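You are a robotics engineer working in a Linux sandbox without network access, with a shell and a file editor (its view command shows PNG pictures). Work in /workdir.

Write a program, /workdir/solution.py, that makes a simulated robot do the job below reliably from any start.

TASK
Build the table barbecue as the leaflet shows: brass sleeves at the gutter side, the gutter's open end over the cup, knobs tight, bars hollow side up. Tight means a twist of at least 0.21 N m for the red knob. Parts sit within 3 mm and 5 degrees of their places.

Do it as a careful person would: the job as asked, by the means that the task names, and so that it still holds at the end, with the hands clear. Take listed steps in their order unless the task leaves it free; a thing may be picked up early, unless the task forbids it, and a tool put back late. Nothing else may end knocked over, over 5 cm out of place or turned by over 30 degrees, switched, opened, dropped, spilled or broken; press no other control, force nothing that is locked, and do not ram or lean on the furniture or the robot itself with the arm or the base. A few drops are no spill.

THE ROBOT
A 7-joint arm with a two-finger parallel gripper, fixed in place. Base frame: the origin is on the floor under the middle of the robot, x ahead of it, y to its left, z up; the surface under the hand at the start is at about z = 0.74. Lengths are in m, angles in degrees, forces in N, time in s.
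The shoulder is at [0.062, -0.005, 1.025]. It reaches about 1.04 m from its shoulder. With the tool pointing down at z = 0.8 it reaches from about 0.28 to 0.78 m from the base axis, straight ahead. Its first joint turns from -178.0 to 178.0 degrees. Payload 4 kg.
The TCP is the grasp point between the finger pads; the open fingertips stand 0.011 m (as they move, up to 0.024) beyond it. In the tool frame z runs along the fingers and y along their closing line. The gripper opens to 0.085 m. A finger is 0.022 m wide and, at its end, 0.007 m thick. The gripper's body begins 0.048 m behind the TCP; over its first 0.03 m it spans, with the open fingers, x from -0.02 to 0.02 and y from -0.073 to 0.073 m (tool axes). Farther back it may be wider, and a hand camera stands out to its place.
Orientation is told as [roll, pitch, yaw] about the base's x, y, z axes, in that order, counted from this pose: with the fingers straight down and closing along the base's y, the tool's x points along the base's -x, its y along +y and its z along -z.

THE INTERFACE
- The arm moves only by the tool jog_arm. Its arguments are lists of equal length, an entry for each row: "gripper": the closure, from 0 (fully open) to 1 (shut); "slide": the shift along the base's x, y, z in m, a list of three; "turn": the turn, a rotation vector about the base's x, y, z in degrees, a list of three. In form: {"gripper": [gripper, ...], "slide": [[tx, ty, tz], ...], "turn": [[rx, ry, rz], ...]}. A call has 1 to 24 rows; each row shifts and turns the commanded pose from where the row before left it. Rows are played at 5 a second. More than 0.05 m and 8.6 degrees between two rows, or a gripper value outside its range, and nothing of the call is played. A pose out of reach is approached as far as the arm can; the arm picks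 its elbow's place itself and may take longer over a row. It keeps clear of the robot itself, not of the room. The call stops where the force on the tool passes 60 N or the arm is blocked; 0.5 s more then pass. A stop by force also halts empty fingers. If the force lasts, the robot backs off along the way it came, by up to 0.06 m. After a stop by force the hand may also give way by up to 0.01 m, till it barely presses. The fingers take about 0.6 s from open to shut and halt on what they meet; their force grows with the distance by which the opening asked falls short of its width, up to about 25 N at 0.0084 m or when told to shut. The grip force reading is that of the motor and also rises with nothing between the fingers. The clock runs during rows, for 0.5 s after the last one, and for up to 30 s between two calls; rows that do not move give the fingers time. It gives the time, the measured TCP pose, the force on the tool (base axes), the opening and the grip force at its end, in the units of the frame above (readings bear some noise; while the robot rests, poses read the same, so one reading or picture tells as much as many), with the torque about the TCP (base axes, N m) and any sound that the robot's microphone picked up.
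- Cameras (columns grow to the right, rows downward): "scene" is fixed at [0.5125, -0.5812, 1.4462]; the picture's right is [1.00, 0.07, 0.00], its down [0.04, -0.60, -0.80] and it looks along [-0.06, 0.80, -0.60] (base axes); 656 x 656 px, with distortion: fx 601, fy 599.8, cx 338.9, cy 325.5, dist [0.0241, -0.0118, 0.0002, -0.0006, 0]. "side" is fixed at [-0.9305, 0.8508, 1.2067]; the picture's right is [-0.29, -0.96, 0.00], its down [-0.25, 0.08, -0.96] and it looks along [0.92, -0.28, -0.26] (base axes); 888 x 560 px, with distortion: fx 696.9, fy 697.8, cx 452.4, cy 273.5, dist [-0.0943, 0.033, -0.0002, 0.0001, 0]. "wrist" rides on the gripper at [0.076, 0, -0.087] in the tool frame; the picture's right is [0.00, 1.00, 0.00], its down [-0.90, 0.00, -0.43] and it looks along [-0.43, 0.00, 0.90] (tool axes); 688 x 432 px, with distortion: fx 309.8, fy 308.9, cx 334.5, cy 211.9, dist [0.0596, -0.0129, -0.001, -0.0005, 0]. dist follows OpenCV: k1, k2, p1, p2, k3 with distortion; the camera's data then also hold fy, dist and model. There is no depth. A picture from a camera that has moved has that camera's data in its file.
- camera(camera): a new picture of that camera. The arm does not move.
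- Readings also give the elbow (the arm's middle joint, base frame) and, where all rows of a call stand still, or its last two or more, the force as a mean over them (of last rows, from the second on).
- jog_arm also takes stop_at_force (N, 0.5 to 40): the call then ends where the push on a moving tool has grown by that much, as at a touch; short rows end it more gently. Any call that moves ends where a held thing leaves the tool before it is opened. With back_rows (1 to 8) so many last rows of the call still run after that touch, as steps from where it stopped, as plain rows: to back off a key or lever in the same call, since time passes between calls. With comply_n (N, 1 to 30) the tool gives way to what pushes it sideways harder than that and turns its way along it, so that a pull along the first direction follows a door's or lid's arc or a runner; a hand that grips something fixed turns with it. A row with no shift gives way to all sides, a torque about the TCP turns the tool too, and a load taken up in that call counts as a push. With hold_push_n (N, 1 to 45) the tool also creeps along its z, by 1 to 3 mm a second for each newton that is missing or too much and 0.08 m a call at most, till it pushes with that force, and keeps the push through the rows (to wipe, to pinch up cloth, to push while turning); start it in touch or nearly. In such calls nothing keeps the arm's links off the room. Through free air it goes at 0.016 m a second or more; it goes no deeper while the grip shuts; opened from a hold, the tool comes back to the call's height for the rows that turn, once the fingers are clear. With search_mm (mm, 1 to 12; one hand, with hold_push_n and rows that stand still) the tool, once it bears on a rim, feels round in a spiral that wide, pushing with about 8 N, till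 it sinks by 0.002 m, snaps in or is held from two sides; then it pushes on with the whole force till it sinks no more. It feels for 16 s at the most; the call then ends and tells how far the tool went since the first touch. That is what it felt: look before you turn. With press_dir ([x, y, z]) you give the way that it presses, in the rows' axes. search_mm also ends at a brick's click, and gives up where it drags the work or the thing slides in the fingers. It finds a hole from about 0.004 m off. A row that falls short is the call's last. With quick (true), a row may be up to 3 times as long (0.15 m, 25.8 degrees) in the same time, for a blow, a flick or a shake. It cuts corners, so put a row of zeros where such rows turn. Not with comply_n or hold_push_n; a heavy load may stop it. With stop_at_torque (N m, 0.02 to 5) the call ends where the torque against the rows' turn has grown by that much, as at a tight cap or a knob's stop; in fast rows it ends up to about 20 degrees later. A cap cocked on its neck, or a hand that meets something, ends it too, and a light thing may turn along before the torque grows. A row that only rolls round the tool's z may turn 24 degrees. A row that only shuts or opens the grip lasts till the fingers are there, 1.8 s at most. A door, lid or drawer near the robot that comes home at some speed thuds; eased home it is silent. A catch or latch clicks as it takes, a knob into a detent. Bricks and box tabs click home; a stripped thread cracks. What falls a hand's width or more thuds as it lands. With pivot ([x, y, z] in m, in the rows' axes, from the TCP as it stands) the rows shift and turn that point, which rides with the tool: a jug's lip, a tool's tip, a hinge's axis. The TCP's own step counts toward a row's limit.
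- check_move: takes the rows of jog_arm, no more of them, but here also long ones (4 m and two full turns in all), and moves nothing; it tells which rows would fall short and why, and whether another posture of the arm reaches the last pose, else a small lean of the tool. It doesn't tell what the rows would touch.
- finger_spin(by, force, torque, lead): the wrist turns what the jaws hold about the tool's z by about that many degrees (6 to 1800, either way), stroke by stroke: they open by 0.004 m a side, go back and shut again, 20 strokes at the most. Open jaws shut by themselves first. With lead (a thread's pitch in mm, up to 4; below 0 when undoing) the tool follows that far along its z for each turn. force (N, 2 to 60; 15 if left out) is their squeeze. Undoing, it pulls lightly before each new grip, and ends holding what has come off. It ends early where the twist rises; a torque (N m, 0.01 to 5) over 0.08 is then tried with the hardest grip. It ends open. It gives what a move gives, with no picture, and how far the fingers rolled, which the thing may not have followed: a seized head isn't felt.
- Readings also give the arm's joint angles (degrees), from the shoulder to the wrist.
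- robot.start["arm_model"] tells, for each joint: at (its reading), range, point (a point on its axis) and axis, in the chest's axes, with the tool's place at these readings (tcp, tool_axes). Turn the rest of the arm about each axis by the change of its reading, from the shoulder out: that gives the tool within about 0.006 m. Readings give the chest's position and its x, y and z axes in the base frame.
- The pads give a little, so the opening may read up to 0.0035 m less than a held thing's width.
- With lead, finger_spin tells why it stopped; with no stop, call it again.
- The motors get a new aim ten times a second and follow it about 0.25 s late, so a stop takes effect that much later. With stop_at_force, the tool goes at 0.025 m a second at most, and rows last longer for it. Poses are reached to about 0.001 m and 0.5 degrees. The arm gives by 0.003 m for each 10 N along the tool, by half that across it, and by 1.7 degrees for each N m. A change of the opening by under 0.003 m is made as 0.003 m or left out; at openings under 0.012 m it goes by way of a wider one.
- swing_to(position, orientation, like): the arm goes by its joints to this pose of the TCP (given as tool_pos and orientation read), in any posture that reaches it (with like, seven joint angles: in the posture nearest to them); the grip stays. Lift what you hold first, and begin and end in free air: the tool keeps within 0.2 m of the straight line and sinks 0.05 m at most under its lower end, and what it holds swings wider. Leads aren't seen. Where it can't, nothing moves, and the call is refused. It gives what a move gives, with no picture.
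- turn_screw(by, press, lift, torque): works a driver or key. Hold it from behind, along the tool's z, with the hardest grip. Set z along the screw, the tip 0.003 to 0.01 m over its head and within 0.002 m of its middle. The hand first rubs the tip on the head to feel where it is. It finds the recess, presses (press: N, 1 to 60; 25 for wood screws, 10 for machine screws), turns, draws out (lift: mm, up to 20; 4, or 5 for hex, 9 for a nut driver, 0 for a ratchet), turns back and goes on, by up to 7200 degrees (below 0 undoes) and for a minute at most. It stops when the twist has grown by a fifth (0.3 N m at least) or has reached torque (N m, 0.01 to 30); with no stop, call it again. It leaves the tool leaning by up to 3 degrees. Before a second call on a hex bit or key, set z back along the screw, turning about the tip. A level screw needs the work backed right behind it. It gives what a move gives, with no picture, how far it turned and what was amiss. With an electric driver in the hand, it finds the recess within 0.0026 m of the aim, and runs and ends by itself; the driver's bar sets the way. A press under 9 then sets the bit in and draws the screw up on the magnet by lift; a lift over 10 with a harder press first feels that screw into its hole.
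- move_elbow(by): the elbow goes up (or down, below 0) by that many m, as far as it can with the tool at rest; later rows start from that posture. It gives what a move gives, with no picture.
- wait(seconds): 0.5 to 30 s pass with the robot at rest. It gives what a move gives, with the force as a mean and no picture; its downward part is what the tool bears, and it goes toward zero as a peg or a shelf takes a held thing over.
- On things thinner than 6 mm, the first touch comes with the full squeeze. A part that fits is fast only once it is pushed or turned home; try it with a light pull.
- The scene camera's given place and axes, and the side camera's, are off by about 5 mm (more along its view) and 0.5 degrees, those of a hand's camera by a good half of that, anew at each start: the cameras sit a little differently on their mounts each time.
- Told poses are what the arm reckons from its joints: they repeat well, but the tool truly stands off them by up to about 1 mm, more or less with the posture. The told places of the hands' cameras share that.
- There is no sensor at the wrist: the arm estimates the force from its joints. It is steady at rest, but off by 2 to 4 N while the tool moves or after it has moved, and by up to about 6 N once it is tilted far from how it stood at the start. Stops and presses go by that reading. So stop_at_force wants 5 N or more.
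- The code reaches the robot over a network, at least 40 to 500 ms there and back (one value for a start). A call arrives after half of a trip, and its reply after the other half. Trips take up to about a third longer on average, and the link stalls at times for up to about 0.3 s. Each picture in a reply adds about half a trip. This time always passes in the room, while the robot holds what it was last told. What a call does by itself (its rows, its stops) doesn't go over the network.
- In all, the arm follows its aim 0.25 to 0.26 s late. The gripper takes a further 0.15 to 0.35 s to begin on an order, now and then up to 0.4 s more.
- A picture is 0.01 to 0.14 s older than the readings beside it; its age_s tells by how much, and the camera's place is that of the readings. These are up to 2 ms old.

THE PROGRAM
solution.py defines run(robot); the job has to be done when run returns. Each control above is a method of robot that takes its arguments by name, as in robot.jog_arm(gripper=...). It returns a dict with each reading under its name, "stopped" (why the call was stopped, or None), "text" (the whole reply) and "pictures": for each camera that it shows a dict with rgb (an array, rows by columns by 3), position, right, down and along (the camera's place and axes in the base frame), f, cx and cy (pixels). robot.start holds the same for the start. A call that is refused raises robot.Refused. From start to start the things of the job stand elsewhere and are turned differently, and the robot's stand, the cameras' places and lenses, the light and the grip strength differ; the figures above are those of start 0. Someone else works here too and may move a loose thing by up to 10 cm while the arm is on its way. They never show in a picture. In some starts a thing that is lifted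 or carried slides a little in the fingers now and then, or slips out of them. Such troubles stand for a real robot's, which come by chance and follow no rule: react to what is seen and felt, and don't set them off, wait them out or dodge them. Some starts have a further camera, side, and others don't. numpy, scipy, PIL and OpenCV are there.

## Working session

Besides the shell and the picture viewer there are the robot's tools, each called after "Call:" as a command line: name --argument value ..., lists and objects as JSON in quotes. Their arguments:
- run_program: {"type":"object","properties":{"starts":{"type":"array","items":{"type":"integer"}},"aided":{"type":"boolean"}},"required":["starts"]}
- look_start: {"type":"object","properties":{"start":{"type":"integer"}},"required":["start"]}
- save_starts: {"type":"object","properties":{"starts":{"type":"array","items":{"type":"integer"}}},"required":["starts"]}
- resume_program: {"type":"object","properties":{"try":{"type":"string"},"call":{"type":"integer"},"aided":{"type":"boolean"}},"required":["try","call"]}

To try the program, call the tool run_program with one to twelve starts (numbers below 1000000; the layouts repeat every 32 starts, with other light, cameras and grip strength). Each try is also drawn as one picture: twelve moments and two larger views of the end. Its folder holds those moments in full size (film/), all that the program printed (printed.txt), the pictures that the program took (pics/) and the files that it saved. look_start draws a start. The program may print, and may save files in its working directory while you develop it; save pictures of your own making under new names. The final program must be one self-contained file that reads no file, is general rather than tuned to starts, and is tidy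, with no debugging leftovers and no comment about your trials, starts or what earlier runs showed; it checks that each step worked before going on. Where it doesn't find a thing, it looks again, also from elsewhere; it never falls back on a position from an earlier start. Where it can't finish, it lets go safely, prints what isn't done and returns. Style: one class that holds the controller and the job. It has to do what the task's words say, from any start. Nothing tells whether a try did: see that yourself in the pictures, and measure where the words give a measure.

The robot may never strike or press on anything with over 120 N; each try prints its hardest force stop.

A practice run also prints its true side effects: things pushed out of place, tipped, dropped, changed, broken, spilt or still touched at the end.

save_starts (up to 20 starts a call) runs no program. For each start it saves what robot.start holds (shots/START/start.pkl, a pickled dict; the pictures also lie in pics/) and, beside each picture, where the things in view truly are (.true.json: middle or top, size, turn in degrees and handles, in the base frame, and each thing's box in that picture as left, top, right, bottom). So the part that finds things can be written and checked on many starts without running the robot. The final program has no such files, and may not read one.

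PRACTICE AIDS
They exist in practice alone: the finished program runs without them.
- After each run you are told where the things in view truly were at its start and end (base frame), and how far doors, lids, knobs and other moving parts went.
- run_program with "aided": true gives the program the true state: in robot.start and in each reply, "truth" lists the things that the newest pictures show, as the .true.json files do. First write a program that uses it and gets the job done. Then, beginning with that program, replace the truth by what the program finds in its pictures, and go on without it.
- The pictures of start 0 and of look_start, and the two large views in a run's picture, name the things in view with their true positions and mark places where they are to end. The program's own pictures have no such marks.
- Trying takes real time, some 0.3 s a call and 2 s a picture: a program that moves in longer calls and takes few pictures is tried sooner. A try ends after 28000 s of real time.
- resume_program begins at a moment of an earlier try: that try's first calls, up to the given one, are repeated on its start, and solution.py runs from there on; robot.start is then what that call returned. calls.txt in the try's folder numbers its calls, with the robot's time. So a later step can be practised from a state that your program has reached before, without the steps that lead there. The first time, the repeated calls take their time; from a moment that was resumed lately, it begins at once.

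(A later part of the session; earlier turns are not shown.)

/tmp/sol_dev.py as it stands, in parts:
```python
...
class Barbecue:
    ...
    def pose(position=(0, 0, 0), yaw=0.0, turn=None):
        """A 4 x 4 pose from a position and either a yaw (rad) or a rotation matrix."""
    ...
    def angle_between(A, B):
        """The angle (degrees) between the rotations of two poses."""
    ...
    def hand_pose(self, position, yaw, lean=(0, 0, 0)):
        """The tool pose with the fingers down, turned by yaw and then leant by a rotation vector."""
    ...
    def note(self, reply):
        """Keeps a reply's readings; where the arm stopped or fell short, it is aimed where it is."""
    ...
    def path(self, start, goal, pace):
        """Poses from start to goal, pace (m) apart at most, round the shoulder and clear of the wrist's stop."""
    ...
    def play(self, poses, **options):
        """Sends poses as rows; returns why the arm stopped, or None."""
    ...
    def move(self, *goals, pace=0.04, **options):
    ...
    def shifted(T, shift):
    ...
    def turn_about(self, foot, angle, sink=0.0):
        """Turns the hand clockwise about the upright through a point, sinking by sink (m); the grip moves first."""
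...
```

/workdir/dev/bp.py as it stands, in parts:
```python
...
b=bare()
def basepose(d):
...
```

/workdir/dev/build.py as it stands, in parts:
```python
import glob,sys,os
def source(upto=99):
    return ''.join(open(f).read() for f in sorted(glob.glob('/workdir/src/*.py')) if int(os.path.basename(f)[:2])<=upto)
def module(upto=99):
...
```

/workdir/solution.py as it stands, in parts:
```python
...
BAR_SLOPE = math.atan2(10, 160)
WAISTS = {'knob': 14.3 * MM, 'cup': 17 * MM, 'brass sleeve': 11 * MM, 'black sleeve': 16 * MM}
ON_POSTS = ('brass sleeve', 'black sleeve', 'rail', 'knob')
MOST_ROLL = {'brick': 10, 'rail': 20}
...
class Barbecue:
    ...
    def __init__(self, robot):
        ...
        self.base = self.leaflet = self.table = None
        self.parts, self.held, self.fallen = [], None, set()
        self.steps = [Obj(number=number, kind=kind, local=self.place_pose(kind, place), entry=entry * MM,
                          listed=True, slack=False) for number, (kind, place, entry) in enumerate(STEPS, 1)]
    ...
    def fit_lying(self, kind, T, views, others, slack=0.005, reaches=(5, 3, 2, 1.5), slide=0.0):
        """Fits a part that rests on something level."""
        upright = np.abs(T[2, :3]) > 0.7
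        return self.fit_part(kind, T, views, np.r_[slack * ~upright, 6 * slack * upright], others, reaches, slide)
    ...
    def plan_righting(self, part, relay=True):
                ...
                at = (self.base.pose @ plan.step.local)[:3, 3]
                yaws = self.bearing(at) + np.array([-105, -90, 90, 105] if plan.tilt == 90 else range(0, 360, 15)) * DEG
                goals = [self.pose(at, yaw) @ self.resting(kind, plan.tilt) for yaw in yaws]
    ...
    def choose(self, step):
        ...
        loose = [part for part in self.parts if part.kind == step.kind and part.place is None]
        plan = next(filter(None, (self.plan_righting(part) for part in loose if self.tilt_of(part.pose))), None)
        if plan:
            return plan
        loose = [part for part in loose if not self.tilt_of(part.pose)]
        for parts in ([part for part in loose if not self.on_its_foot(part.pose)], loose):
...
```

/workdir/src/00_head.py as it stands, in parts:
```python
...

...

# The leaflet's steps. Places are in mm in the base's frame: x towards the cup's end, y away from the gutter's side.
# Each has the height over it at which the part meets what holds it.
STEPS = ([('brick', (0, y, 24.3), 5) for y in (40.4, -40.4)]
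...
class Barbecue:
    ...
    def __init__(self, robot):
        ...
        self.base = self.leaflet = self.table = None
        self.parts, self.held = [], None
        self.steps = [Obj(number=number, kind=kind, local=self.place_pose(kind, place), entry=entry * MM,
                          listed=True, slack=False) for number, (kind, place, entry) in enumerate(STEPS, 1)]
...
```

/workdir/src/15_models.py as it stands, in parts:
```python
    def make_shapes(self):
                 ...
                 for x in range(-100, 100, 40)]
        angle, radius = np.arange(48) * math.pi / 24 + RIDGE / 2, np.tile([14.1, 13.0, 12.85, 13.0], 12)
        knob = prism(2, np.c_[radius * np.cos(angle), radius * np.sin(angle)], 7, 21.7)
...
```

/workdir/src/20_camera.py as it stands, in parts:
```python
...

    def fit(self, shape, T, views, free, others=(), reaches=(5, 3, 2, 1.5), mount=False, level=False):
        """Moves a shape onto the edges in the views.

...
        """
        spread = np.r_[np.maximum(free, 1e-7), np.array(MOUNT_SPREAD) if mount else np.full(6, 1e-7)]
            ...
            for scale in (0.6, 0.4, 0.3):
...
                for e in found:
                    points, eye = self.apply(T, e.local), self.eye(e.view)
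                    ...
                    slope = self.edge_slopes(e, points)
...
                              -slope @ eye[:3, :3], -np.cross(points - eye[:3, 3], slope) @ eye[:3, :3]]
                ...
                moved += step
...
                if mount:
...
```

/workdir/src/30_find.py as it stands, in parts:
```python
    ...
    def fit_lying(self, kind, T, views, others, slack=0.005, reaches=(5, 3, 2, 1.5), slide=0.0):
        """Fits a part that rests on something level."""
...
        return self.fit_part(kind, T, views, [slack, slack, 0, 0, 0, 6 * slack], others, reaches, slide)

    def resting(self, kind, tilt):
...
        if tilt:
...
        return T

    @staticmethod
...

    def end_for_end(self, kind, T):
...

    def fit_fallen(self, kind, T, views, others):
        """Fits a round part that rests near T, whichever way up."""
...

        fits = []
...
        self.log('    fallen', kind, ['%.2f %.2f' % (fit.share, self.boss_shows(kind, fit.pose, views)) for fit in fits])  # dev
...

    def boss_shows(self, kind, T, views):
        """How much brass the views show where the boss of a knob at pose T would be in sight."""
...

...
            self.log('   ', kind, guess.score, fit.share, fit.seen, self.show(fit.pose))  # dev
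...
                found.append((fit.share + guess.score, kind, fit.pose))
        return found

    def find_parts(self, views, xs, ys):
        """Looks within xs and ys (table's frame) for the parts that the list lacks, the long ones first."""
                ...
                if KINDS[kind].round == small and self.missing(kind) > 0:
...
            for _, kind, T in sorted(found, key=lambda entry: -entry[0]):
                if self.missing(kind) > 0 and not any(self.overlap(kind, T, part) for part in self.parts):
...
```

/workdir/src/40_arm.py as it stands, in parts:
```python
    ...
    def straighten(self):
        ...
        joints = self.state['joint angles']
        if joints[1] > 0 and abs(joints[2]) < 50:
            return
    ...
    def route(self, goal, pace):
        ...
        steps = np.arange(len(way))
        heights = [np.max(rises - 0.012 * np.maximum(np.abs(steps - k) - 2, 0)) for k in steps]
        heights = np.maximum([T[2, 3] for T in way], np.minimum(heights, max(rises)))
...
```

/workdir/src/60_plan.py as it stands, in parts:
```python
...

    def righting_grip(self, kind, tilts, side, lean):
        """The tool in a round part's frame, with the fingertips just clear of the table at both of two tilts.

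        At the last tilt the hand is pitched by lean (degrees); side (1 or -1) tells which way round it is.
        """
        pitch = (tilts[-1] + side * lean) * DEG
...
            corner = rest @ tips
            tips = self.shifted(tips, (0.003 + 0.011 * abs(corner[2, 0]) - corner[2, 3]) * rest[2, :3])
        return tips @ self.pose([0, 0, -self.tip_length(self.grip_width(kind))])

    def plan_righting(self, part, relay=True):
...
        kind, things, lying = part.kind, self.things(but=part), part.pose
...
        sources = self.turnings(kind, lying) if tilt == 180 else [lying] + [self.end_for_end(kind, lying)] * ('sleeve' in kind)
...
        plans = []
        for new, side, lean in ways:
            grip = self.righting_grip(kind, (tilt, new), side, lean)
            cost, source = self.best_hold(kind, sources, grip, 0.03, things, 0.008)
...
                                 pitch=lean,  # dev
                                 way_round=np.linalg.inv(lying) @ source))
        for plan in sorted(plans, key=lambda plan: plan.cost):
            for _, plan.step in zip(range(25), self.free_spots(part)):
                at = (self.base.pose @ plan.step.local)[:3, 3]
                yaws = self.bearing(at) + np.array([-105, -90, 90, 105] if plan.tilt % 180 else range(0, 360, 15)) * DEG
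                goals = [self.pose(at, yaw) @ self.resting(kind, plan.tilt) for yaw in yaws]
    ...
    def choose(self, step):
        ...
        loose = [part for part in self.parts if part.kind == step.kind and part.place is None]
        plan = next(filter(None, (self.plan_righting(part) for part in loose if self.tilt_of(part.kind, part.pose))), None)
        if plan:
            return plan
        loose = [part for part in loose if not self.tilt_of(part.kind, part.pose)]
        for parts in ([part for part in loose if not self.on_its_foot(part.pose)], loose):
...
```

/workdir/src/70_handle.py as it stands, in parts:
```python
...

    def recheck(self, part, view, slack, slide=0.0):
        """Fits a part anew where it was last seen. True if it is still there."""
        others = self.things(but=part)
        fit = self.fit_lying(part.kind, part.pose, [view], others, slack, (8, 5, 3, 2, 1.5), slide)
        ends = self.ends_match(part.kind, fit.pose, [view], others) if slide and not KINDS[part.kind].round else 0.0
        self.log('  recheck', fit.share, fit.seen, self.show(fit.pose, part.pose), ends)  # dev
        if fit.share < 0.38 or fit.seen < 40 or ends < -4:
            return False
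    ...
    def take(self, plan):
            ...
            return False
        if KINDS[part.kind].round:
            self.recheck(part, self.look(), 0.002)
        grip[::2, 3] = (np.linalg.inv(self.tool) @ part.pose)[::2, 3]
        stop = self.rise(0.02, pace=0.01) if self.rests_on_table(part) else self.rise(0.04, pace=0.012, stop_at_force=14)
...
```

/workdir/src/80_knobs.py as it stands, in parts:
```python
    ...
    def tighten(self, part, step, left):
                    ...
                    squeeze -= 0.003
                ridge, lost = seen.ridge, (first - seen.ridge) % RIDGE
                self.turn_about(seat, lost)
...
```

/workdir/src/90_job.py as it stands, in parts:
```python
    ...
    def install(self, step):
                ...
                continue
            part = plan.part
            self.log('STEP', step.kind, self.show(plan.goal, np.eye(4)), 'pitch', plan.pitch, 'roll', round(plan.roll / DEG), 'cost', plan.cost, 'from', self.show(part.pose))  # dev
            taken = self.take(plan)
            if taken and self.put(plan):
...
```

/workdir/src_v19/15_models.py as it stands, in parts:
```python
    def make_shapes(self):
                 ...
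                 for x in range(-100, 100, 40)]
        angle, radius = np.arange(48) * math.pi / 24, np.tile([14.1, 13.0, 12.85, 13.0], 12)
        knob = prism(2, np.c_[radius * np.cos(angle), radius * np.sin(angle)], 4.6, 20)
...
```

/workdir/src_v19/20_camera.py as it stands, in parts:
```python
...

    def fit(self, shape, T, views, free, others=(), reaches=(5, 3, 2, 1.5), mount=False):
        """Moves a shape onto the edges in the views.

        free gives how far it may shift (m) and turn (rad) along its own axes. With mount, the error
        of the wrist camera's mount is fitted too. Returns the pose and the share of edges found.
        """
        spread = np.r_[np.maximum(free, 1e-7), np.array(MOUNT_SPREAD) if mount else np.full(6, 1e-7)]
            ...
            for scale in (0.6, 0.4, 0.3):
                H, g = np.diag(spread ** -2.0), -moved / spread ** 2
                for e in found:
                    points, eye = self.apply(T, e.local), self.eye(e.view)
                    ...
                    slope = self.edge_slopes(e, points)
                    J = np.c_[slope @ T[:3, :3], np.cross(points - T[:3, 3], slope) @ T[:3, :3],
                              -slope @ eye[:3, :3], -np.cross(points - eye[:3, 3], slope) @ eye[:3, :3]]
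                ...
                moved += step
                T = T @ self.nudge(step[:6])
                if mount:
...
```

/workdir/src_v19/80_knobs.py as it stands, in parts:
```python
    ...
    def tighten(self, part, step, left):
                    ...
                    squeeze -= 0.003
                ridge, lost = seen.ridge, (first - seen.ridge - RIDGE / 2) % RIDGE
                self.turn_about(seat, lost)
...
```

```bash
cd /workdir && python - <<'E'
import sys; sys.path.insert(0,'dev')
from ed import sub
sub('15_models.py',"angle, radius = np.arange(48) * math.pi / 24,","angle, radius = np.arange(48) * math.pi / 24 + RIDGE / 2,")
sub('80_knobs.py',"(first - seen.ridge - RIDGE / 2) % RIDGE","(first - seen.ridge) % RIDGE")
sub('00_head.py',"""WAISTS = {'knob': 14.3 * MM, 'cup': 17 * MM, 'brass sleeve': 11 * MM, 'black sleeve': 16 * MM}
""","")
sub('00_head.py',"""
# The leaflet's steps.""","""
# For the round kinds: the height of their middle (mm), and the tilts (degrees) at which they can come to rest.
WAISTS = {'knob': 14.3, 'cup': 17, 'brass sleeve': 11, 'black sleeve': 16}
TILTS = {'knob': (0, 55, 90, 180), 'cup': (0, 90), 'brass sleeve': (0, 90), 'black sleeve': (0, 90)}

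# The leaflet's steps.""")
sub('00_head.py',"        self.parts, self.held, self.fallen = [], None, set()\n","        self.parts, self.held = [], None\n")
sub('50_survey.py','''        if KINDS[part.kind].round:
            self.fallen.add(part.kind)
''','')
sub('20_camera.py','''reaches=(5, 3, 2, 1.5), mount=False):
        """Moves a shape onto the edges in the views.

        free gives how far it may shift (m) and turn (rad) along its own axes. With mount, the error
        of the wrist camera's mount is fitted too. Returns the pose and the share of edges found.
''','''reaches=(5, 3, 2, 1.5), mount=False, level=False):
        """Moves a shape onto the edges in the views.

        free gives how far it may shift (m) and turn (rad) along its own axes, or with level along the robot's.
        With mount, the error of the wrist camera's mount is fitted too. Returns the pose and the share of edges found.
''')
sub('20_camera.py','''                H, g = np.diag(spread ** -2.0), -moved / spread ** 2
''','''                H, g, axes = np.diag(spread ** -2.0), -moved / spread ** 2, np.eye(3) if level else T[:3, :3]
''')
sub('20_camera.py',"J = np.c_[slope @ T[:3, :3], np.cross(points - T[:3, 3], slope) @ T[:3, :3],","J = np.c_[slope @ axes, np.cross(points - T[:3, 3], slope) @ axes,")
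sub('20_camera.py',"T = T @ self.nudge(step[:6])","T = T @ self.nudge((step[:6].reshape(2, 3) @ axes.T @ T[:3, :3]).ravel())")
s=open('src/30_find.py').read()
a=s.index('        upright = np.abs(T[2, :3]) > 0.7'); b=s.index('    def boss_shows')
s=s[:a]+'''        if self.tilt_of(kind, T) % 180:
            return self.fit(self.shapes[kind], T, views, [slack, slack, 0, 0, 0, 30 * slack], others, reaches, level=True)
        return self.fit_part(kind, T, views, [slack, slack, 0, 0, 0, 6 * slack], others, reaches, slide)

    def resting(self, kind, tilt):
        """The pose of a round part that rests at a tilt (degrees), with its middle over the origin."""
        T = self.pose(turn=Rot.from_euler('y', tilt, degrees=True).as_matrix())
        if tilt:
            T[:3, 3] = -WAISTS[kind] * MM * T[0, 2], 0, -(self.shapes[kind].skin @ T[2, :3]).min()
        return T

    @staticmethod
    def tilt_of(kind, T):
        """Which of its resting tilts a part at pose T has."""
        return min(TILTS.get(kind, (0,)), key=lambda tilt: abs(math.cos(tilt * DEG) - T[2, 2]))

    def end_for_end(self, kind, T):
        """The pose of a round part, turned over about its middle."""
        return T @ self.pose(2 * WAISTS[kind] * MM * UP, turn=np.diag([1.0, -1.0, -1.0]))

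    def fit_fallen(self, kind, T, views, others):
        """Fits a round part that rests near T, whichever way up."""
        def merit(fit):
            return fit.share + 0.3 * self.boss_shows(kind, fit.pose, views) - 0.05 * bool(self.tilt_of(kind, fit.pose))

        fits = []
        for tilt in TILTS[kind]:
            starts = [T @ self.pose(yaw=yaw * DEG) @ self.resting(kind, tilt) for yaw in range(0, 360, 20 if tilt % 180 else 360)]
            rough = sorted((self.fit_lying(kind, start, views, others, reaches=(7, 4)) for start in starts), key=merit)
            fits.append(max((self.fit_lying(kind, fit.pose, views, others) for fit in rough[-3:]), key=merit))
        self.log('    fallen', kind, ['%.2f %.2f' % (fit.share, self.boss_shows(kind, fit.pose, views)) for fit in fits])  # dev
        return max(fits, key=merit)

'''+s[b:]
a=s.index('                    for guess in self.candidates(kind, views, self.table.pose'); b=s.index('            for _, kind, T in sorted(found')
s=s[:a]+'''                    found += self.sight(kind, views, xs, ys)
'''+s[b:]
s=s.replace('''    def find_parts(self''','''    def sight(self, kind, views, xs, ys):
        """Where parts of a kind may be, within xs and ys: a list of (merit, kind, pose)."""
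        found, wanted, small = [], self.missing(kind), KINDS[kind].round
        for guess in self.candidates(kind, views, self.table.pose, xs, ys, wanted + 5, self.things()):
            best = self.steepest(views, guess.pose, 3)
            fit = self.fit_lying(kind, guess.pose, best, self.things())
            if small and fit.share < 0.62 and wanted > 0 and fit.seen > 40:
                fit = self.fit_fallen(kind, guess.pose, best, self.things())
            self.log('   ', kind, guess.score, fit.share, fit.seen, self.show(fit.pose))  # dev
            wanted -= fit.share >= 0.62
            if fit.seen > 40 and (fit.share > 0.45 and small or fit.share > 0.33 and guess.score > 0.3 and (kind == 'knob' or not small)):
                found.append((fit.share + guess.score, kind, fit.pose))
        return found

    def find_parts(self''')
open('src/30_find.py','w').write(s)
s=open('src/60_plan.py').read()
a=s.index('    def righting_grip'); b=s.index('        for plan in sorted(plans')
s=s[:a]+'''    def righting_grip(self, kind, tilts, side, lean):
        """The tool in a round part's frame, with the fingertips just clear of the table at both of two tilts.

        At the last tilt the hand is pitched by lean (degrees); side (1 or -1) tells which way round it is.
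        """
        pitch = (tilts[-1] + side * lean) * DEG
        tips = self.hand_pose(WAISTS[kind] * MM * UP, math.pi * (side > 0), (0, -pitch, 0))
        for rest in [self.resting(kind, tilt) for tilt in tilts] * 4:
            corner = rest @ tips
            tips = self.shifted(tips, (0.003 + 0.011 * abs(corner[2, 0]) - corner[2, 3]) * rest[2, :3])
        return tips @ self.pose([0, 0, -self.tip_length(self.grip_width(kind))])

    def plan_righting(self, part, relay=True):
        """A plan that turns a toppled round part towards upright by up to 90 degrees, or lays it ready for that; or None."""
        kind, things, lying = part.kind, self.things(but=part), part.pose
        tilt = self.tilt_of(kind, lying)
        turn = min(tilt, 90)
        sources = self.turnings(kind, lying) if tilt == 180 else [lying] + [self.end_for_end(kind, lying)] * ('sleeve' in kind)
        ways = [(tilt - turn, side, lean) for side in (1, -1) for lean in range(-35, 56, 10) if -35 <= lean - side * turn <= 55]
        ways += [(tilt, side, lean) for side in (1, -1) for lean in (0, 20, 40, 55) if relay]
        plans = []
        for new, side, lean in ways:
            grip = self.righting_grip(kind, (tilt, new), side, lean)
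            cost, source = self.best_hold(kind, sources, grip, 0.03, things, 0.008)
            cost += max(abs(lean), abs(lean - side * (tilt - new))) / 200
            if cost < (math.inf if relay else 0.75):
                plans.append(Obj(cost=cost + 0.9 * (new == tilt), part=part, grip=grip, cant=0, roll=0.0, tilt=new,
                                 pitch=lean,  # dev
                                 way_round=np.linalg.inv(lying) @ source))
'''+s[b:]
s=s.replace("if plan.tilt == 90 else range(0, 360, 15)","if plan.tilt % 180 else range(0, 360, 15)")
s=s.replace("for part in loose if self.tilt_of(part.pose)","for part in loose if self.tilt_of(part.kind, part.pose)").replace("if not self.tilt_of(part.pose)]","if not self.tilt_of(part.kind, part.pose)]")
open('src/60_plan.py','w').write(s)
E
cat > /tmp/a.py <<'E'
import sys,time,warnings; sys.path.insert(0,'/workdir/dev'); warnings.simplefilter('ignore')
from bp import *
b.state={'time':0}
for d,t0,t1,at in (('020_start2',80,92,(-31,-263)),('020_start2',92,124,(-31,-263)),('020_start2',124,161,(-31,-263)),('020_start4',425,437,(-85,-259)),('020_start4',437,468,(-85,-259)),('020_start4',468,504,(-85,-259)),('020_start6',60,128,(39,-117)),('020_start0',520,557,(150,-188)),('020_start4',90,122,(198,75))):
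    B=basepose(d); b.base=S.Obj(kind='base',pose=B); b.leaflet=S.Obj(kind='leaflet',pose=B@b.pose([0,0.2,0]))
    T=B@b.pose([at[0]*MM,at[1]*MM,0])
    vs=[wv(b,f) for f in pk.between(d,t0,t1+0.5)]
    t=time.time(); f=b.fit_fallen('knob',T,b.steepest(vs,T,3),[b.base]); print(d,len(vs),b.show(f.pose),b.tilt_of('knob',f.pose),'%.1fs'%(time.time()-t))
    if b.tilt_of('knob',f.pose)==55:
        print([ (tl,round(b.fit_lying('knob',f.pose@np.linalg.inv(b.resting('knob',55))@b.resting('knob',tl),b.steepest(vs,T,3),[b.base]).share,2)) for tl in (46,50,54,58,62,66)])
E
python /tmp/a.py
```

```text
    fallen knob ['0.35 0.00', '0.56 0.22', '0.30 0.29', '0.30 0.00']
020_start2 3 [-36.7 -253.8 7.1 | -0.00 55.00 -60.22] 55 1.4s
[(46, np.float64(0.49)), (50, np.float64(0.59)), (54, np.float64(0.57)), (58, np.float64(0.51)), (62, np.float64(0.42)), (66, np.float64(0.44))]
    fallen knob ['0.30 0.00', '0.53 0.16', '0.35 0.01', '0.27 0.00']
020_start2 7 [-35.0 -253.2 7.1 | -0.00 55.00 -63.37] 55 1.3s
[(46, np.float64(0.5)), (50, np.float64(0.57)), (54, np.float64(0.52)), (58, np.float64(0.44)), (62, np.float64(0.39)), (66, np.float64(0.29))]
    fallen knob ['0.38 0.00', '0.55 0.30', '0.40 0.01', '0.24 0.00']
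020_start2 6 [-36.9 -254.1 7.1 | 0.00 55.00 -59.24] 55 1.4s
[(46, np.float64(0.52)), (50, np.float64(0.6)), (54, np.float64(0.57)), (58, np.float64(0.51)), (62, np.float64(0.48)), (66, np.float64(0.41))]
    fallen knob ['0.12 0.00', '0.16 0.00', '0.19 0.00', '0.15 0.52']
020_start4 3 [-87.3 -259.8 21.7 | 180.00 0.00 -180.00] 180 1.4s
    fallen knob ['0.13 0.00', '0.18 0.00', '0.13 0.20', '0.18 0.52']
020_start4 7 [-87.4 -259.4 21.7 | 180.00 -0.00 180.00] 180 1.4s
    fallen knob ['0.18 0.00', '0.28 0.26', '0.19 0.27', '0.15 0.43']
020_start4 6 [-78.0 -264.3 7.1 | -0.00 55.00 175.55] 55 1.3s
[(46, np.float64(0.26)), (50, np.float64(0.25)), (54, np.float64(0.25)), (58, np.float64(0.27)), (62, np.float64(0.23)), (66, np.float64(0.27))]
    fallen knob ['0.21 0.00', '0.22 0.00', '0.34 0.36', '0.17 0.27']
020_start6 11 [28.6 -103.7 13.6 | 69.38 90.00 0.00] 90 2.1s
    fallen knob ['0.39 0.00', '0.30 0.00', '0.34 0.11', '0.24 0.12']
020_start0 7 [151.0 -194.1 -0.0 | -0.00 0.00 -0.00] 0 1.3s
    fallen knob ['0.48 0.00', '0.44 0.00', '0.36 0.02', '0.78 1.23']
020_start4 8 [199.1 75.0 21.7 | 180.00 -0.00 180.00] 180 1.9s
```

```bash
cd /workdir && for s in 4 6 0; do grep -E "^ *[0-9.]+ base" runs/020_start$s/log.txt | head -2; done; cat > /tmp/a.py <<'E'
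import sys,time,warnings; sys.path.insert(0,'/workdir/dev'); warnings.simplefilter('ignore')
from bp import *
b.state={'time':0}; ims=[]
for d,t0,t1,at in (('020_start4',425,437,(-85,-259)),('020_start6',60,85,(39,-117)),('020_start0',500,522,(150,-188))):
    B=basepose(d); b.base=S.Obj(kind='base',pose=B); b.leaflet=S.Obj(kind='leaflet',pose=B@b.pose([0,0.2,0]))
    T=B@b.pose([at[0]*MM,at[1]*MM,0])
    vs=[wv(b,f) for f in pk.between(d,t0,t1+0.5)]; vs=b.steepest(vs,T,3)
    f=b.fit_fallen('knob',T,vs,[b.base]); print(d,len(vs),b.show(f.pose))
    ims+=[draw(b,v,[(b.shapes['knob'],f.pose)],4,around(b,v,f.pose[:3,3],36),rot=False) for v in vs]
mont(ims,'v/a.png',3)
E
python /tmp/a.py
```

```text
  22.3 base 0.707 0.088 [495.5 424.7 740.0 | -0.00 -0.00 134.89] [4.2 -0.3 6.3 | -0.05 -0.05 0.08]
  22.3 base 0.754 0.745 [495.6 424.7 740.0 | 0.00 0.00 -44.98] [4.2 -0.4 6.2 | -0.06 -0.03 -0.03]
  24.7 base 0.750 0.099 [388.8 460.9 740.0 | -0.00 -0.00 135.31] [-1.3 -2.3 3.9 | -0.12 -0.12 0.11]
  24.7 base 0.806 0.797 [388.8 460.9 740.0 | 0.00 0.00 -44.69] [-1.2 -2.3 3.9 | -0.12 -0.13 0.11]
  22.0 base 0.731 0.076 [495.4 495.4 740.0 | -0.00 0.00 135.08] [3.6 2.7 -1.1 | 0.03 0.16 0.01]
  22.0 base 0.784 0.812 [495.4 495.3 740.0 | 0.00 -0.00 -44.85] [3.5 2.7 -1.1 | 0.04 0.18 -0.05]
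    fallen knob ['0.12 0.00', '0.16 0.00', '0.19 0.00', '0.15 0.52']
020_start4 3 [-87.3 -259.8 21.7 | 180.00 0.00 -180.00]
    fallen knob ['0.02 0.00', '0.12 0.01', '0.06 0.01', '0.02 0.02']
020_start6 3 [42.2 -127.5 7.1 | 0.00 55.00 90.06]
    fallen knob ['0.15 0.00', '0.24 0.03', '0.23 0.15', '0.16 0.24']
020_start0 3 [145.7 -201.0 13.6 | -58.08 90.00 0.00]Traceback (most recent call last):
  File "/tmp/a.py", line 10, in <module>
    mont(ims,'v/a.png',3)
    ~~~~^^^^^^^^^^^^^^^^^
  File "/workdir/dev/mont.py", line 7, in mont
    im=cv2.resize(im,None,fx=scale,fy=scale,interpolation=cv2.INTER_AREA if scale<1 else cv2.INTER_CUBIC)
cv2.error: OpenCV(4.12.0) /io/opencv/modules/imgproc/src/resize.cpp:4208: error: (-215:Assertion failed) !ssize.empty() in function 'resize'
```

View /workdir/v/a.png

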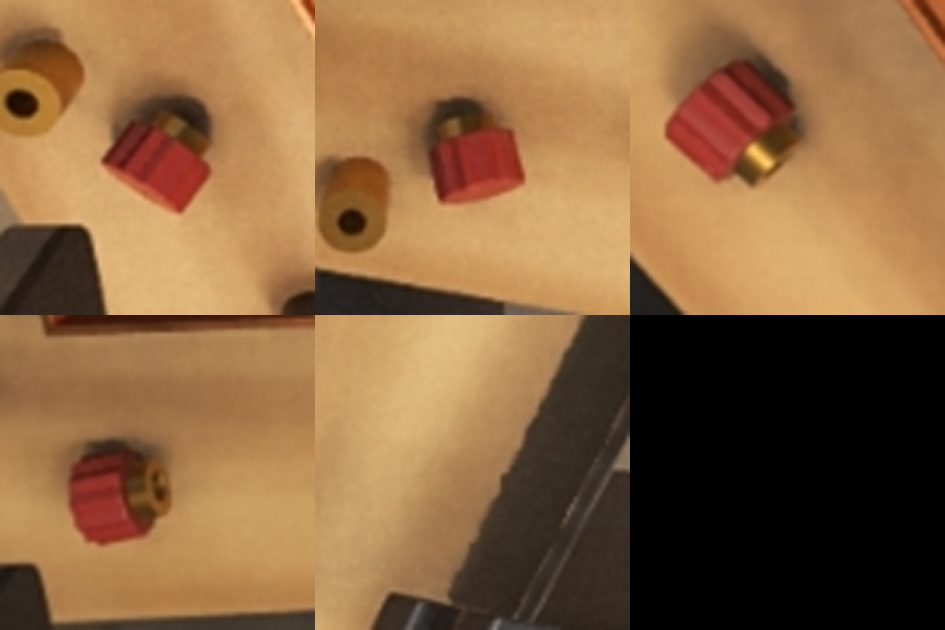

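```bash
cd /workdir && cat > /tmp/a.py <<'E'
import sys,time,warnings; sys.path.insert(0,'/workdir/dev'); warnings.simplefilter('ignore')
from bp import *
b.state={'time':0}; b.log=lambda *w:None
R={}
for d,t0,t1,at in (('020_start2',80,92,(-31,-263)),('020_start2',92,124,(-31,-263)),('020_start2',124,161,(-31,-263)),('020_start4',425,437,(-85,-259)),('020_start4',437,468,(-85,-259)),('020_start4',468,504,(-85,-259)),('020_start6',60,128,(39,-117)),('020_start0',500,557,(150,-188)),('020_start4',90,122,(198,75))):
    B=basepose(d); b.base=S.Obj(kind='base',pose=B); b.leaflet=S.Obj(kind='leaflet',pose=B@b.pose([0,0.2,0])); b.table=None
    vs=[wv(b,f) for f in pk.between(d,t0,t1+0.5)]
    T=b.candidates('knob',vs,B,(at[0]*MM-.025,at[0]*MM+.025),(at[1]*MM-.025,at[1]*MM+.025),1,[b.base])[0].pose
    vs=b.steepest(vs,T,3)
    f=b.fit_fallen('knob',T,vs,[b.base]); print(d,b.show(f.pose),b.tilt_of('knob',f.pose),'%.2f %.2f'%(f.share,b.boss_shows('knob',f.pose,vs)))
    if b.tilt_of('knob',f.pose)==55:
        print([ (tl,float(round(b.fit_lying('knob',f.pose@np.linalg.inv(b.resting('knob',55))@b.resting('knob',tl),vs,[b.base]).share,2))) for tl in (44,47,50,53,56,59)])
E
python /tmp/a.py
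```

```text
020_start2 [-36.7 -253.8 7.1 | -0.00 55.00 -60.49] 55 0.56 0.22
[(44, 0.45), (47, 0.52), (50, 0.59), (53, 0.59), (56, 0.51), (59, 0.48)]
020_start2 [-35.0 -253.2 7.1 | -0.00 55.00 -63.12] 55 0.52 0.16
[(44, 0.48), (47, 0.51), (50, 0.58), (53, 0.56), (56, 0.46), (59, 0.45)]
020_start2 [-36.9 -254.1 7.1 | 0.00 55.00 -59.13] 55 0.55 0.30
[(44, 0.45), (47, 0.54), (50, 0.59), (53, 0.58), (56, 0.52), (59, 0.49)]
020_start4 [-85.4 -262.7 13.6 | 174.09 90.00 0.00] 90 0.51 0.76
020_start4 [-85.9 -262.7 13.6 | 172.77 90.00 0.00] 90 0.50 0.71
020_start4 [-86.0 -263.4 13.6 | 175.58 90.00 0.00] 90 0.44 0.59
020_start6 [39.2 -102.2 13.6 | 154.77 90.00 0.00] 90 0.45 0.67
020_start0 [140.5 -188.6 13.6 | 28.98 90.00 0.00] 90 0.48 0.71
020_start4 [199.1 75.0 21.7 | -180.00 0.00 -180.00] 180 0.78 1.23
```

```bash
cd /workdir && python - <<'E'
import glob,collections,numpy as np
R=collections.defaultdict(list)
for f in glob.glob('runs/01[789]*/log.txt')+glob.glob('runs/020*/log.txt'):
    k=None
    for l in open(f):
        w=l.split()
        if len(w)<2: continue
        if w[1]=='STEP': k=w[2]+(' new' if '020' in f else ''); n=0
        if w[1]=='recheck' and k: R[k,n].append(float(w[2])); n+=1
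for k in sorted(R):
    if k[1]<2: print(k,len(R[k]),np.sort(R[k])[:6].round(2),np.median(R[k]).round(2))
E
```

```text
('bar', 0) 59 [0.87 0.88 0.88 0.89 0.89 0.89] 0.94
('bar', 1) 59 [0.84 0.86 0.88 0.88 0.9  0.9 ] 0.94
('black', 0) 22 [0.86 0.9  0.91 0.92 0.92 0.92] 0.94
('black', 1) 22 [0.87 0.9  0.9  0.91 0.91 0.91] 0.94
('brass', 0) 24 [0.76 0.8  0.8  0.82 0.82 0.83] 0.86
('brass', 1) 24 [0.01 0.66 0.75 0.79 0.8  0.82] 0.87
('brick', 0) 51 [0.41 0.52 0.53 0.54 0.55 0.55] 0.7
('brick', 1) 49 [0.   0.   0.01 0.02 0.58 0.62] 0.73
('cup', 0) 11 [0.74 0.76 0.79 0.8  0.83 0.83] 0.83
('cup', 1) 11 [0.78 0.8  0.8  0.81 0.82 0.84] 0.84
('drpbla new', 0) 3 [0.9  0.94 0.96] 0.94
('drpbla new', 1) 3 [0.92 0.96 0.99] 0.96
('drpbra new', 0) 3 [0.8  0.87 0.91] 0.87
('drpbra new', 1) 3 [0.81 0.86 0.86] 0.86
('drpcup new', 0) 2 [0.69 0.82] 0.75
('drpcup new', 1) 2 [0.68 0.87] 0.77
('drpkno new', 0) 10 [0.59 0.62 0.63 0.72 0.73 0.76] 0.75
('drpkno new', 1) 10 [0.05 0.62 0.62 0.64 0.68 0.7 ] 0.69
('gutter', 0) 16 [0.68 0.74 0.74 0.77 0.78 0.79] 0.81
('gutter', 1) 16 [0.04 0.06 0.69 0.72 0.74 0.75] 0.77
('knob', 0) 50 [0.33 0.34 0.34 0.34 0.36 0.36] 0.77
('knob', 1) 42 [0.64 0.67 0.68 0.68 0.69 0.7 ] 0.73
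('laybla new', 0) 3 [0.9  0.97 0.98] 0.97
('laybla new', 1) 3 [0.9  0.97 0.99] 0.97
('laybra new', 0) 3 [0.92 0.95 0.98] 0.95
('laybra new', 1) 3 [0.89 0.95 0.96] 0.95
('laycup new', 0) 3 [0.55 0.83 0.94] 0.83
('laycup new', 1) 3 [0.75 0.83 0.88] 0.83
('laykno new', 0) 9 [0.63 0.67 0.71 0.73 0.76 0.77] 0.76
('laykno new', 1) 9 [0.56 0.59 0.61 0.62 0.62 0.65] 0.62
('rail', 0) 25 [0.79 0.82 0.83 0.84 0.84 0.85] 0.87
('rail', 1) 25 [0.75 0.76 0.76 0.77 0.77 0.79] 0.83
('upbla new', 0) 5 [0.69 0.9  0.91 0.96 0.96] 0.91
('upbla new', 1) 5 [0.52 0.81 0.82 0.88 0.91] 0.82
('upbra new', 0) 6 [0.4  0.73 0.8  0.81 0.84 0.9 ] 0.81
('upbra new', 1) 6 [0.59 0.65 0.72 0.78 0.86 0.93] 0.75
('upcup new', 0) 3 [0.67 0.76 0.87] 0.76
('upcup new', 1) 3 [0.88 0.89 0.9 ] 0.89
('upkno new', 0) 12 [0.59 0.66 0.66 0.69 0.71 0.72] 0.72
('upkno new', 1) 12 [0.48 0.54 0.57 0.58 0.58 0.6 ] 0.62
```

```bash
cd /workdir && python - <<'E'
import sys; sys.path.insert(0,'dev')
from ed import sub
sub('00_head.py',"(0, 55, 90, 180)","(0, 51, 90, 180)")
sub('30_find.py',"""            if fit.seen > 40 and (fit.share > 0.45 and small or fit.share > 0.33 and guess.score > 0.3 and (kind == 'knob' or not small)):""",
"""            if fit.seen > 40 and fit.share > (0.45 if small and kind != 'knob' else 0.33) and fit.share + guess.score > 0.65:""")
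sub('70_handle.py','''    def recheck(self, part, view, slack, slide=0.0):
        """Fits a part anew where it was last seen. True if it is still there."""
        others = self.things(but=part)
''','''    def recheck(self, part, view, slack, slide=0.0):
        """Fits a part anew where it was last seen. True if it is still there."""
        others = self.things(but=part)
        standing = KINDS[part.kind].round and not self.tilt_of(part.kind, part.pose) and not self.held
''')
sub('70_handle.py',"if fit.share < 0.38 or fit.seen < 40 or ends < -4:","if fit.share < (0.48 if standing else 0.36) or fit.seen < 40 or ends < -4:")
sub('40_arm.py',"heights = [np.max(rises - 0.012 * np.maximum(np.abs(steps - k) - 2, 0)) for k in steps]","heights = [np.max(rises - (0.025 if self.held else 0.012) * np.maximum(np.abs(steps - k) - 2, 0)) for k in steps]")
sub('40_arm.py',"if joints[1] > 0 and abs(joints[2]) < 50:","if joints[1] > 0 and abs(joints[2]) < 50 and abs(joints[4]) < 80 and joints[5] > 0:")
sub('90_job.py',"""            part = plan.part
""","""            part = plan.part
            self.straighten()
""")
E
grep -h DONE runs/019*/log.txt | sed 's/[][]/ /g' | awk '{j3=$7<0?-$7:$7; j5=$9<0?-$9:$9; if (j3>=50||j5>=80||$10<0) n++; t++} END{print n,t}'; for s in 44 70 41 35; do echo $s; grep -E "twist|tight|  knob 0.* ridge" runs/019_start$s/log.txt | head -14 | sed 's/  */ /g' | cut -c1-110; done
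```

```text
28 146
44
 700.3 knob 0.661 [0.4 0.1 1.4 | -0.01 0.09 0.00] ridge 28.6
 709.8 twist 0.06 0.000 [ 0.06 -0.11 -0.13 -0.03 -0.2 -0.07] 27.200 14.600
 716.7 knob 0.660 [0.7 0.1 1.3 | 0.00 0.04 0.00] ridge 28.0
 727.9 twist 0.17 0.000 [ 0.17 -0.13 0.04 -0.03 -0.1 -0.12] 27.600 23.200
 735.5 knob 0.619 [0.7 -0.3 0.8 | 0.04 -0.01 0.00] ridge 20.9
 746.4 twist -0.01 0.000 [-0.01 -0.09 -0.14 -0.11 -0.29 -0.11] 27.200 22.500
 751.5 knob 0.639 [0.9 -0.3 1.0 | 0.02 0.07 0.00] ridge 19.9
 762.3 twist 0.18 0.000 [ 0.18 0.03 -0.13 -0.08 -0.2 -0.12] 27.600 27.500
 770.0 knob 0.620 [0.7 -0.3 0.7 | 0.02 0.06 -0.00] ridge 13.5
 780.9 twist 0.25 0.020 [ 0.21 0.25 0.04 -0.12 -0.19 -0.24] 27.200 27.400
 788.9 knob 0.590 [1.1 -0.2 0.8 | 0.02 0.08 -0.00] ridge 13.0
 788.9 tight False
1044.7 knob 0.686 [0.9 -0.3 0.7 | -0.00 -0.03 -0.00] ridge 1.5
1054.4 twist 0.21 0.000 [-0.34 -0.15 0.21 0.13 0.01 -0.07] 28.000 15.700
70
 789.6 knob 0.640 [0.3 -0.3 0.8 | -0.02 0.02 -0.00] ridge 27.3
 799.4 twist 0.14 0.130 [-0.16 0.14 0.07 0.1 0.11 0.12] 28.000 15.600
 806.2 knob 0.627 [0.6 -0.4 0.4 | 0.02 0.04 -0.00] ridge 25.8
 816.4 twist 0.60 0.090 [0.06 0.6 0.46 0.37 0.42 0.27] 27.600 22.700
 821.7 knob 0.584 [0.5 -0.3 0.8 | 0.00 0.03 -0.00] ridge 17.7
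 831.4 twist 0.19 0.150 [0.18 0.12 0.19 0.13 0.02 0.06] 26.800 22.400
 835.5 knob 0.605 [0.7 -0.4 0.6 | 0.02 0.02 -0.00] ridge 17.2
 845.3 twist 0.13 0.300 [ 0.02 0.02 0.13 -0.25 -0.17 -0.01] 26.800 22.800
 852.6 knob 0.632 [0.5 -0.3 1.0 | -0.01 0.04 -0.00] ridge 16.8
 852.6 tight False
41
 803.7 knob 0.650 [0.5 -0.3 1.3 | 0.04 0.01 0.00] ridge 14.9
 814.2 twist 0.17 0.220 [ 0.03 0. -0.19 0.14 -0.07 0.17] 26.900 17.900
 821.9 knob 0.656 [0.6 -0.3 1.7 | 0.02 0.04 -0.00] ridge 13.8
 833.5 twist 0.28 0.090 [0.17 0.19 0.14 0.28 0.24 0.12] 27.200 33.800
 840.9 knob 0.630 [0.3 -0.3 1.4 | 0.04 0.02 -0.00] ridge 25.7
 850.7 twist 0.79 0.100 [0.17 0.01 0. 0.56 0.79] 26.900 35.900
 857.8 knob 0.628 [0.3 -0.5 1.4 | 0.04 0.04 0.00] ridge 25.3
 857.8 tight True
1102.0 knob 0.689 [1.2 -1.0 1.5 | 0.02 0.05 -0.00] ridge 8.7
1112.5 twist 0.35 0.110 [ 0.15 -0.01 -0.09 0.25 0.35 0.3 ] 26.900 19.100
1119.9 knob 0.736 [1.2 -1.1 1.6 | 0.03 0.05 -0.00] ridge 7.7
1129.7 twist 0.37 0.160 [ 0.2 0.08 -0.01 0.37 0.33 0.06] 27.200 36.100
1137.0 knob 0.683 [1.1 -1.0 1.1 | 0.01 0.01 0.00] ridge 19.5
1141.4 twist 0.71 0.040 [-0.01 0.71] 26.300 30.700
35
 787.3 knob 0.724 [-0.3 -0.6 -2.0 | 0.02 -0.01 0.00] ridge 3.9
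 799.5 twist 0.30 0.000 [ 0.02 0.3 -0.05 0.25 0.15 0.13] 26.900 20.400
 806.9 knob 0.757 [-0.2 -0.3 -1.3 | 0.01 -0.01 0.00] ridge 3.8
 817.7 twist 0.50 0.000 [0.33 0.45 0.15 0.2 0.19 0.5 ] 28.000 36.900
 826.5 knob 0.745 [-0.5 -0.5 -2.2 | 0.03 -0.01 -0.00] ridge 22.4
 837.4 twist 0.54 0.000 [0.19 0.54 0.23 0.1 0.17 0.49] 27.200 36.900
 842.0 knob 0.718 [-0.3 -0.4 -1.3 | 0.01 -0.01 -0.00] ridge 19.7
 842.0 tight True
1167.6 knob 0.858 [-0.3 0.2 2.8 | -0.02 -0.02 0.00] ridge 10.6
1178.1 twist 0.47 0.190 [0.19 0.19 0.35 0.47 0.34 0.15] 27.200 19.600
1185.1 knob 0.834 [-0.5 0.3 3.5 | -0.04 -0.02 0.00] ridge 9.3
1278.9 knob 0.860 [-0.1 -0.1 2.9 | -0.01 -0.01 -0.00] ridge 5.7
1290.5 twist 0.36 0.050 [0.16 0.15 0.36 0.11 0.08 0.19] 26.900 21.000
1296.6 knob 0.804 [-0.1 -0.0 0.5 | -0.02 0.01 0.00] ridge 5.0
```

```bash
cd /workdir && awk '$2>=850 && $2<=856' runs/019_start70/calls.txt; grep -E "STEP knob|first|stroke|tight" runs/019_start70/log.txt | head -5 | cut -c1-150; cat > dev/x11.py <<'E'

def run(robot):
    b=resumed(robot,'/workdir/runs/019_start70/state9.pkl',70,1-0.04/FULL_OPENING)
    seat=SEAT; 
    seat=(b.base.pose@b.steps[10].local)[:3,3]
    tz=lambda: b.state['ft_torque'][2]
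    home=b.aim.copy()
    for rep in range(5):
        o=[]
        b.closure=1-0.04/FULL_OPENING; b.move(home); o.append(('home',tz()))
        b.closure=1.0; b.play([b.aim]); o.append(('shut',tz(),b.state['gripper_force']))
        for k in range(2): b.turn_about(seat,4*DEG); o.append(('t',tz()))
        b.note(robot.wait(seconds=0.5)); o.append(('w',tz()))
        b.note(robot.wait(seconds=0.5)); o.append(('w',tz()))
        b.closure=1-0.04/FULL_OPENING; b.play([b.aim]); o.append(('open',tz()))
        b.note(robot.wait(seconds=0.5)); o.append(('w',tz()))
        print(' '.join('%s %s'%(x[0],' '.join('%.2f'%v for v in x[1:])) for x in o))
    for closure in (1-0.04/FULL_OPENING,1.0):
      for lim in (0.15,0.25,0.35):
        o=[]
        for rep in range(3):
            b.closure=1-0.04/FULL_OPENING; b.play([b.aim]); b.move(home); b.closure=closure; b.play([b.aim])
            about=b.pose(seat); local=np.linalg.inv(about)@b.aim
            s=b.play([about@b.pose(yaw=-k*2*DEG)@local for k in range(1,16)],stop_at_torque=lim)
            o.append((b.angle_between(b.tool,home).__round__(1),tz(),bool(s)))
        print(round(closure,2),lim,o)
    print(b.state['text'][:600])
    b.closure=0.5; b.play([b.aim])
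SEAT=None
E
python dev/mk.py dev/x11.py
```

```text
500 850.1 s jog_arm
501 850.9 s jog_arm
502 851.8 s jog_arm
503 852.6 s jog_arm
504 852.7 s camera
505 854.3 s jog_arm
506 855.8 s jog_arm
507 855.9 s camera
 472.4 STEP knob [-135.0 80.0 98.0 | 0.00 0.00 -160.13] pitch 10 roll 0 cost 0.000 from [-123.4 -176.2 0.0 | 0.00 0.00 -0.00]
 558.9 STEP knob [-135.0 80.0 98.0 | 0.00 0.00 -160.13] pitch 10 roll 0 cost 0.000 from [326.4 -16.4 0.0 | -0.00 0.00 -0.00]
 607.4   first stroke 180.000 [0.1 -0.4 6.2 | -0.10 -0.20 19.74] [-3.3, -2.5, 3.4] None
 629.8     stroke 180 w 26.0 [0.0 -0.5 -0.5 | -0.10 0.30 -25.30] [-3.3, 1.9, -1.5] [-0.02, -0.26, 0.24] None
 644.4     stroke 180 w 26.0 [-0.7 -0.1 -0.6 | 0.20 0.20 -25.40] [-3.5, 1.3, -1.6] [-0.4, -0.14, 0.16] None
```

Call:
resume_program --try "019_start70" --call 503

```text
start 70: the program ran to its end; ended at 1001 s after 114 calls; force stops 0; side effects: none; picture: runs/021_start70/film.png
truly, at the start (base frame, m): firebrick middle [0.447, 0.185, 0.751], turned 41.0 degrees; firebrick middle [0.671, -0.022, 0.751], turned 49.0 degrees; fat cup middle [0.55, 0.173, 0.757], turned 64.0 degrees; fat gutter middle [0.282, 0.299, 0.75], turned 135.0 degrees; notched rail middle [0.603, 0.101, 0.748], turned 45.0 degrees; short brass sleeve middle [0.1, 0.389, 0.751], turned -76.0 degrees; short brass sleeve middle [0.156, 0.359, 0.751], turned 141.0 degrees; notched rail middle [0.696, 0.1, 0.748], turned 47.0 degrees; long black sleeve middle [0.257, 0.251, 0.756], turned -49.0 degrees; long black sleeve middle [0.335, 0.164, 0.756], turned -64.0 degrees; grill bar middle [0.135, 0.511, 0.751], turned -47.0 degrees; grill bar middle [0.087, 0.532, 0.751], turned -46.0 degrees; grill bar middle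 [0.03, 0.552, 0.751], turned -47.0 degrees; grill bar middle [0.05, 0.649, 0.751], turned -50.0 degrees; grill bar middle [-0.056, 0.664, 0.751], turned 148.0 degrees; grill bar middle [-0.088, 0.746, 0.751], turned -50.0 degrees
truly, at the end (base frame, m): firebrick middle [0.361, 0.431, 0.775], turned 135.0 degrees; firebrick middle [0.417, 0.49, 0.775], turned 135.0 degrees; fat cup middle [0.397, 0.282, 0.766], turned 109.0 degrees; fat gutter middle [0.306, 0.378, 0.8], turned -45.0 degrees; notched rail middle [0.446, 0.517, 0.83], turned 135.0 degrees; short brass sleeve middle [0.236, 0.499, 0.801], turned -84.0 degrees; short brass sleeve middle [0.427, 0.308, 0.801], turned 82.0 degrees; notched rail middle [0.333, 0.403, 0.82], turned 135.0 degrees; long black sleeve middle [0.35, 0.611, 0.806], turned -125.0 degrees; long black sleeve middle [0.541, 0.421, 0.806], turned -138.0 degrees; grill bar middle [0.135, 0.511, 0.751], turned -47.0 degrees; grill bar middle [0.087, 0.532, 0.751], turned -46.0 degrees; grill bar middle [0.03, 0.552, 0.751], turned -47.0 degrees; grill bar middle [0.05, 0.649, 0.751], turned -50.0 degrees; grill bar middle [-0.056, 0.664, 0.751], turned 148.0 degrees; grill bar middle [-0.088, 0.746, 0.751], turned -50.0 degrees
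home 0.18 shut 0.18 22.70 t 0.38 t 0.46 w 0.41 w 0.33 open 0.24 w 0.24
home 0.21 shut 0.30 22.60 t 0.39 t 0.57 w 0.43 w 0.38 open 0.28 w 0.27
home 0.21 shut 0.27 23.20 t 0.38 t 0.51 w 0.34 w 0.43 open 0.15 w 0.14
home 0.19 shut 0.18 22.60 t 0.39 t 0.59 w 0.54 w 0.48 open 0.11 w 0.11
home 0.17 shut 0.28 23.10 t 0.58 t 0.54 w 0.42 w 0.29 open 0.17 w 0.17
0.53 0.15 [(8.3, 0.3, True), (3.0, 0.26, True), (26.1, -0.03, True)]
0.53 0.25 [(29.9, 0.29, False), (29.6, 0.14, False), (29.8, 0.3, False)]
0.53 0.35 [(29.9, 0.01, False), (29.9, 0.25, False), (29.8, 0.11, False)]
1.0 0.15 [(0.4, 0.07, True), (0.2, 0.25, True), (0.2, 0.25, True)]
1.0 0.25 [(0.2, 0.28, True), (0.1, 0.18, True), (0.1, 0.14, True)]
1.0 0.35 [(0.5, 0.09, True), (29.9, 0.2, False), (3.4, 0.32, True)]
time: 999.9
tool_pos: [0.3497, 0.6113, 0.8658]
orientation: [-0.6, -0.1, -28.8]
force: [-2.9, 0.8, -4.2]
ft_torque: [-0.42, -0.42, 0.32]
gripper_width: 0.0264
gripper_force: 23.0
joint angles: [56.7, 64.2, -30.0, 37.0, 26.9, 83.6, 76.9]
elbow: [0.272, 0.3121, 1.2109]
joints allow a turn about the tool's z of: [270.0, -100.0]
chest position: [-0.0, 0.0001, 1.0247]
chest axes: [[1.0, 0.0, 0.0], [0.0, 1.0, 0.0], [0.0, 0.0, 1.0]]
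stopped in row 3: the torque grew by the amount asked; the commanded pose is now the measured one
```

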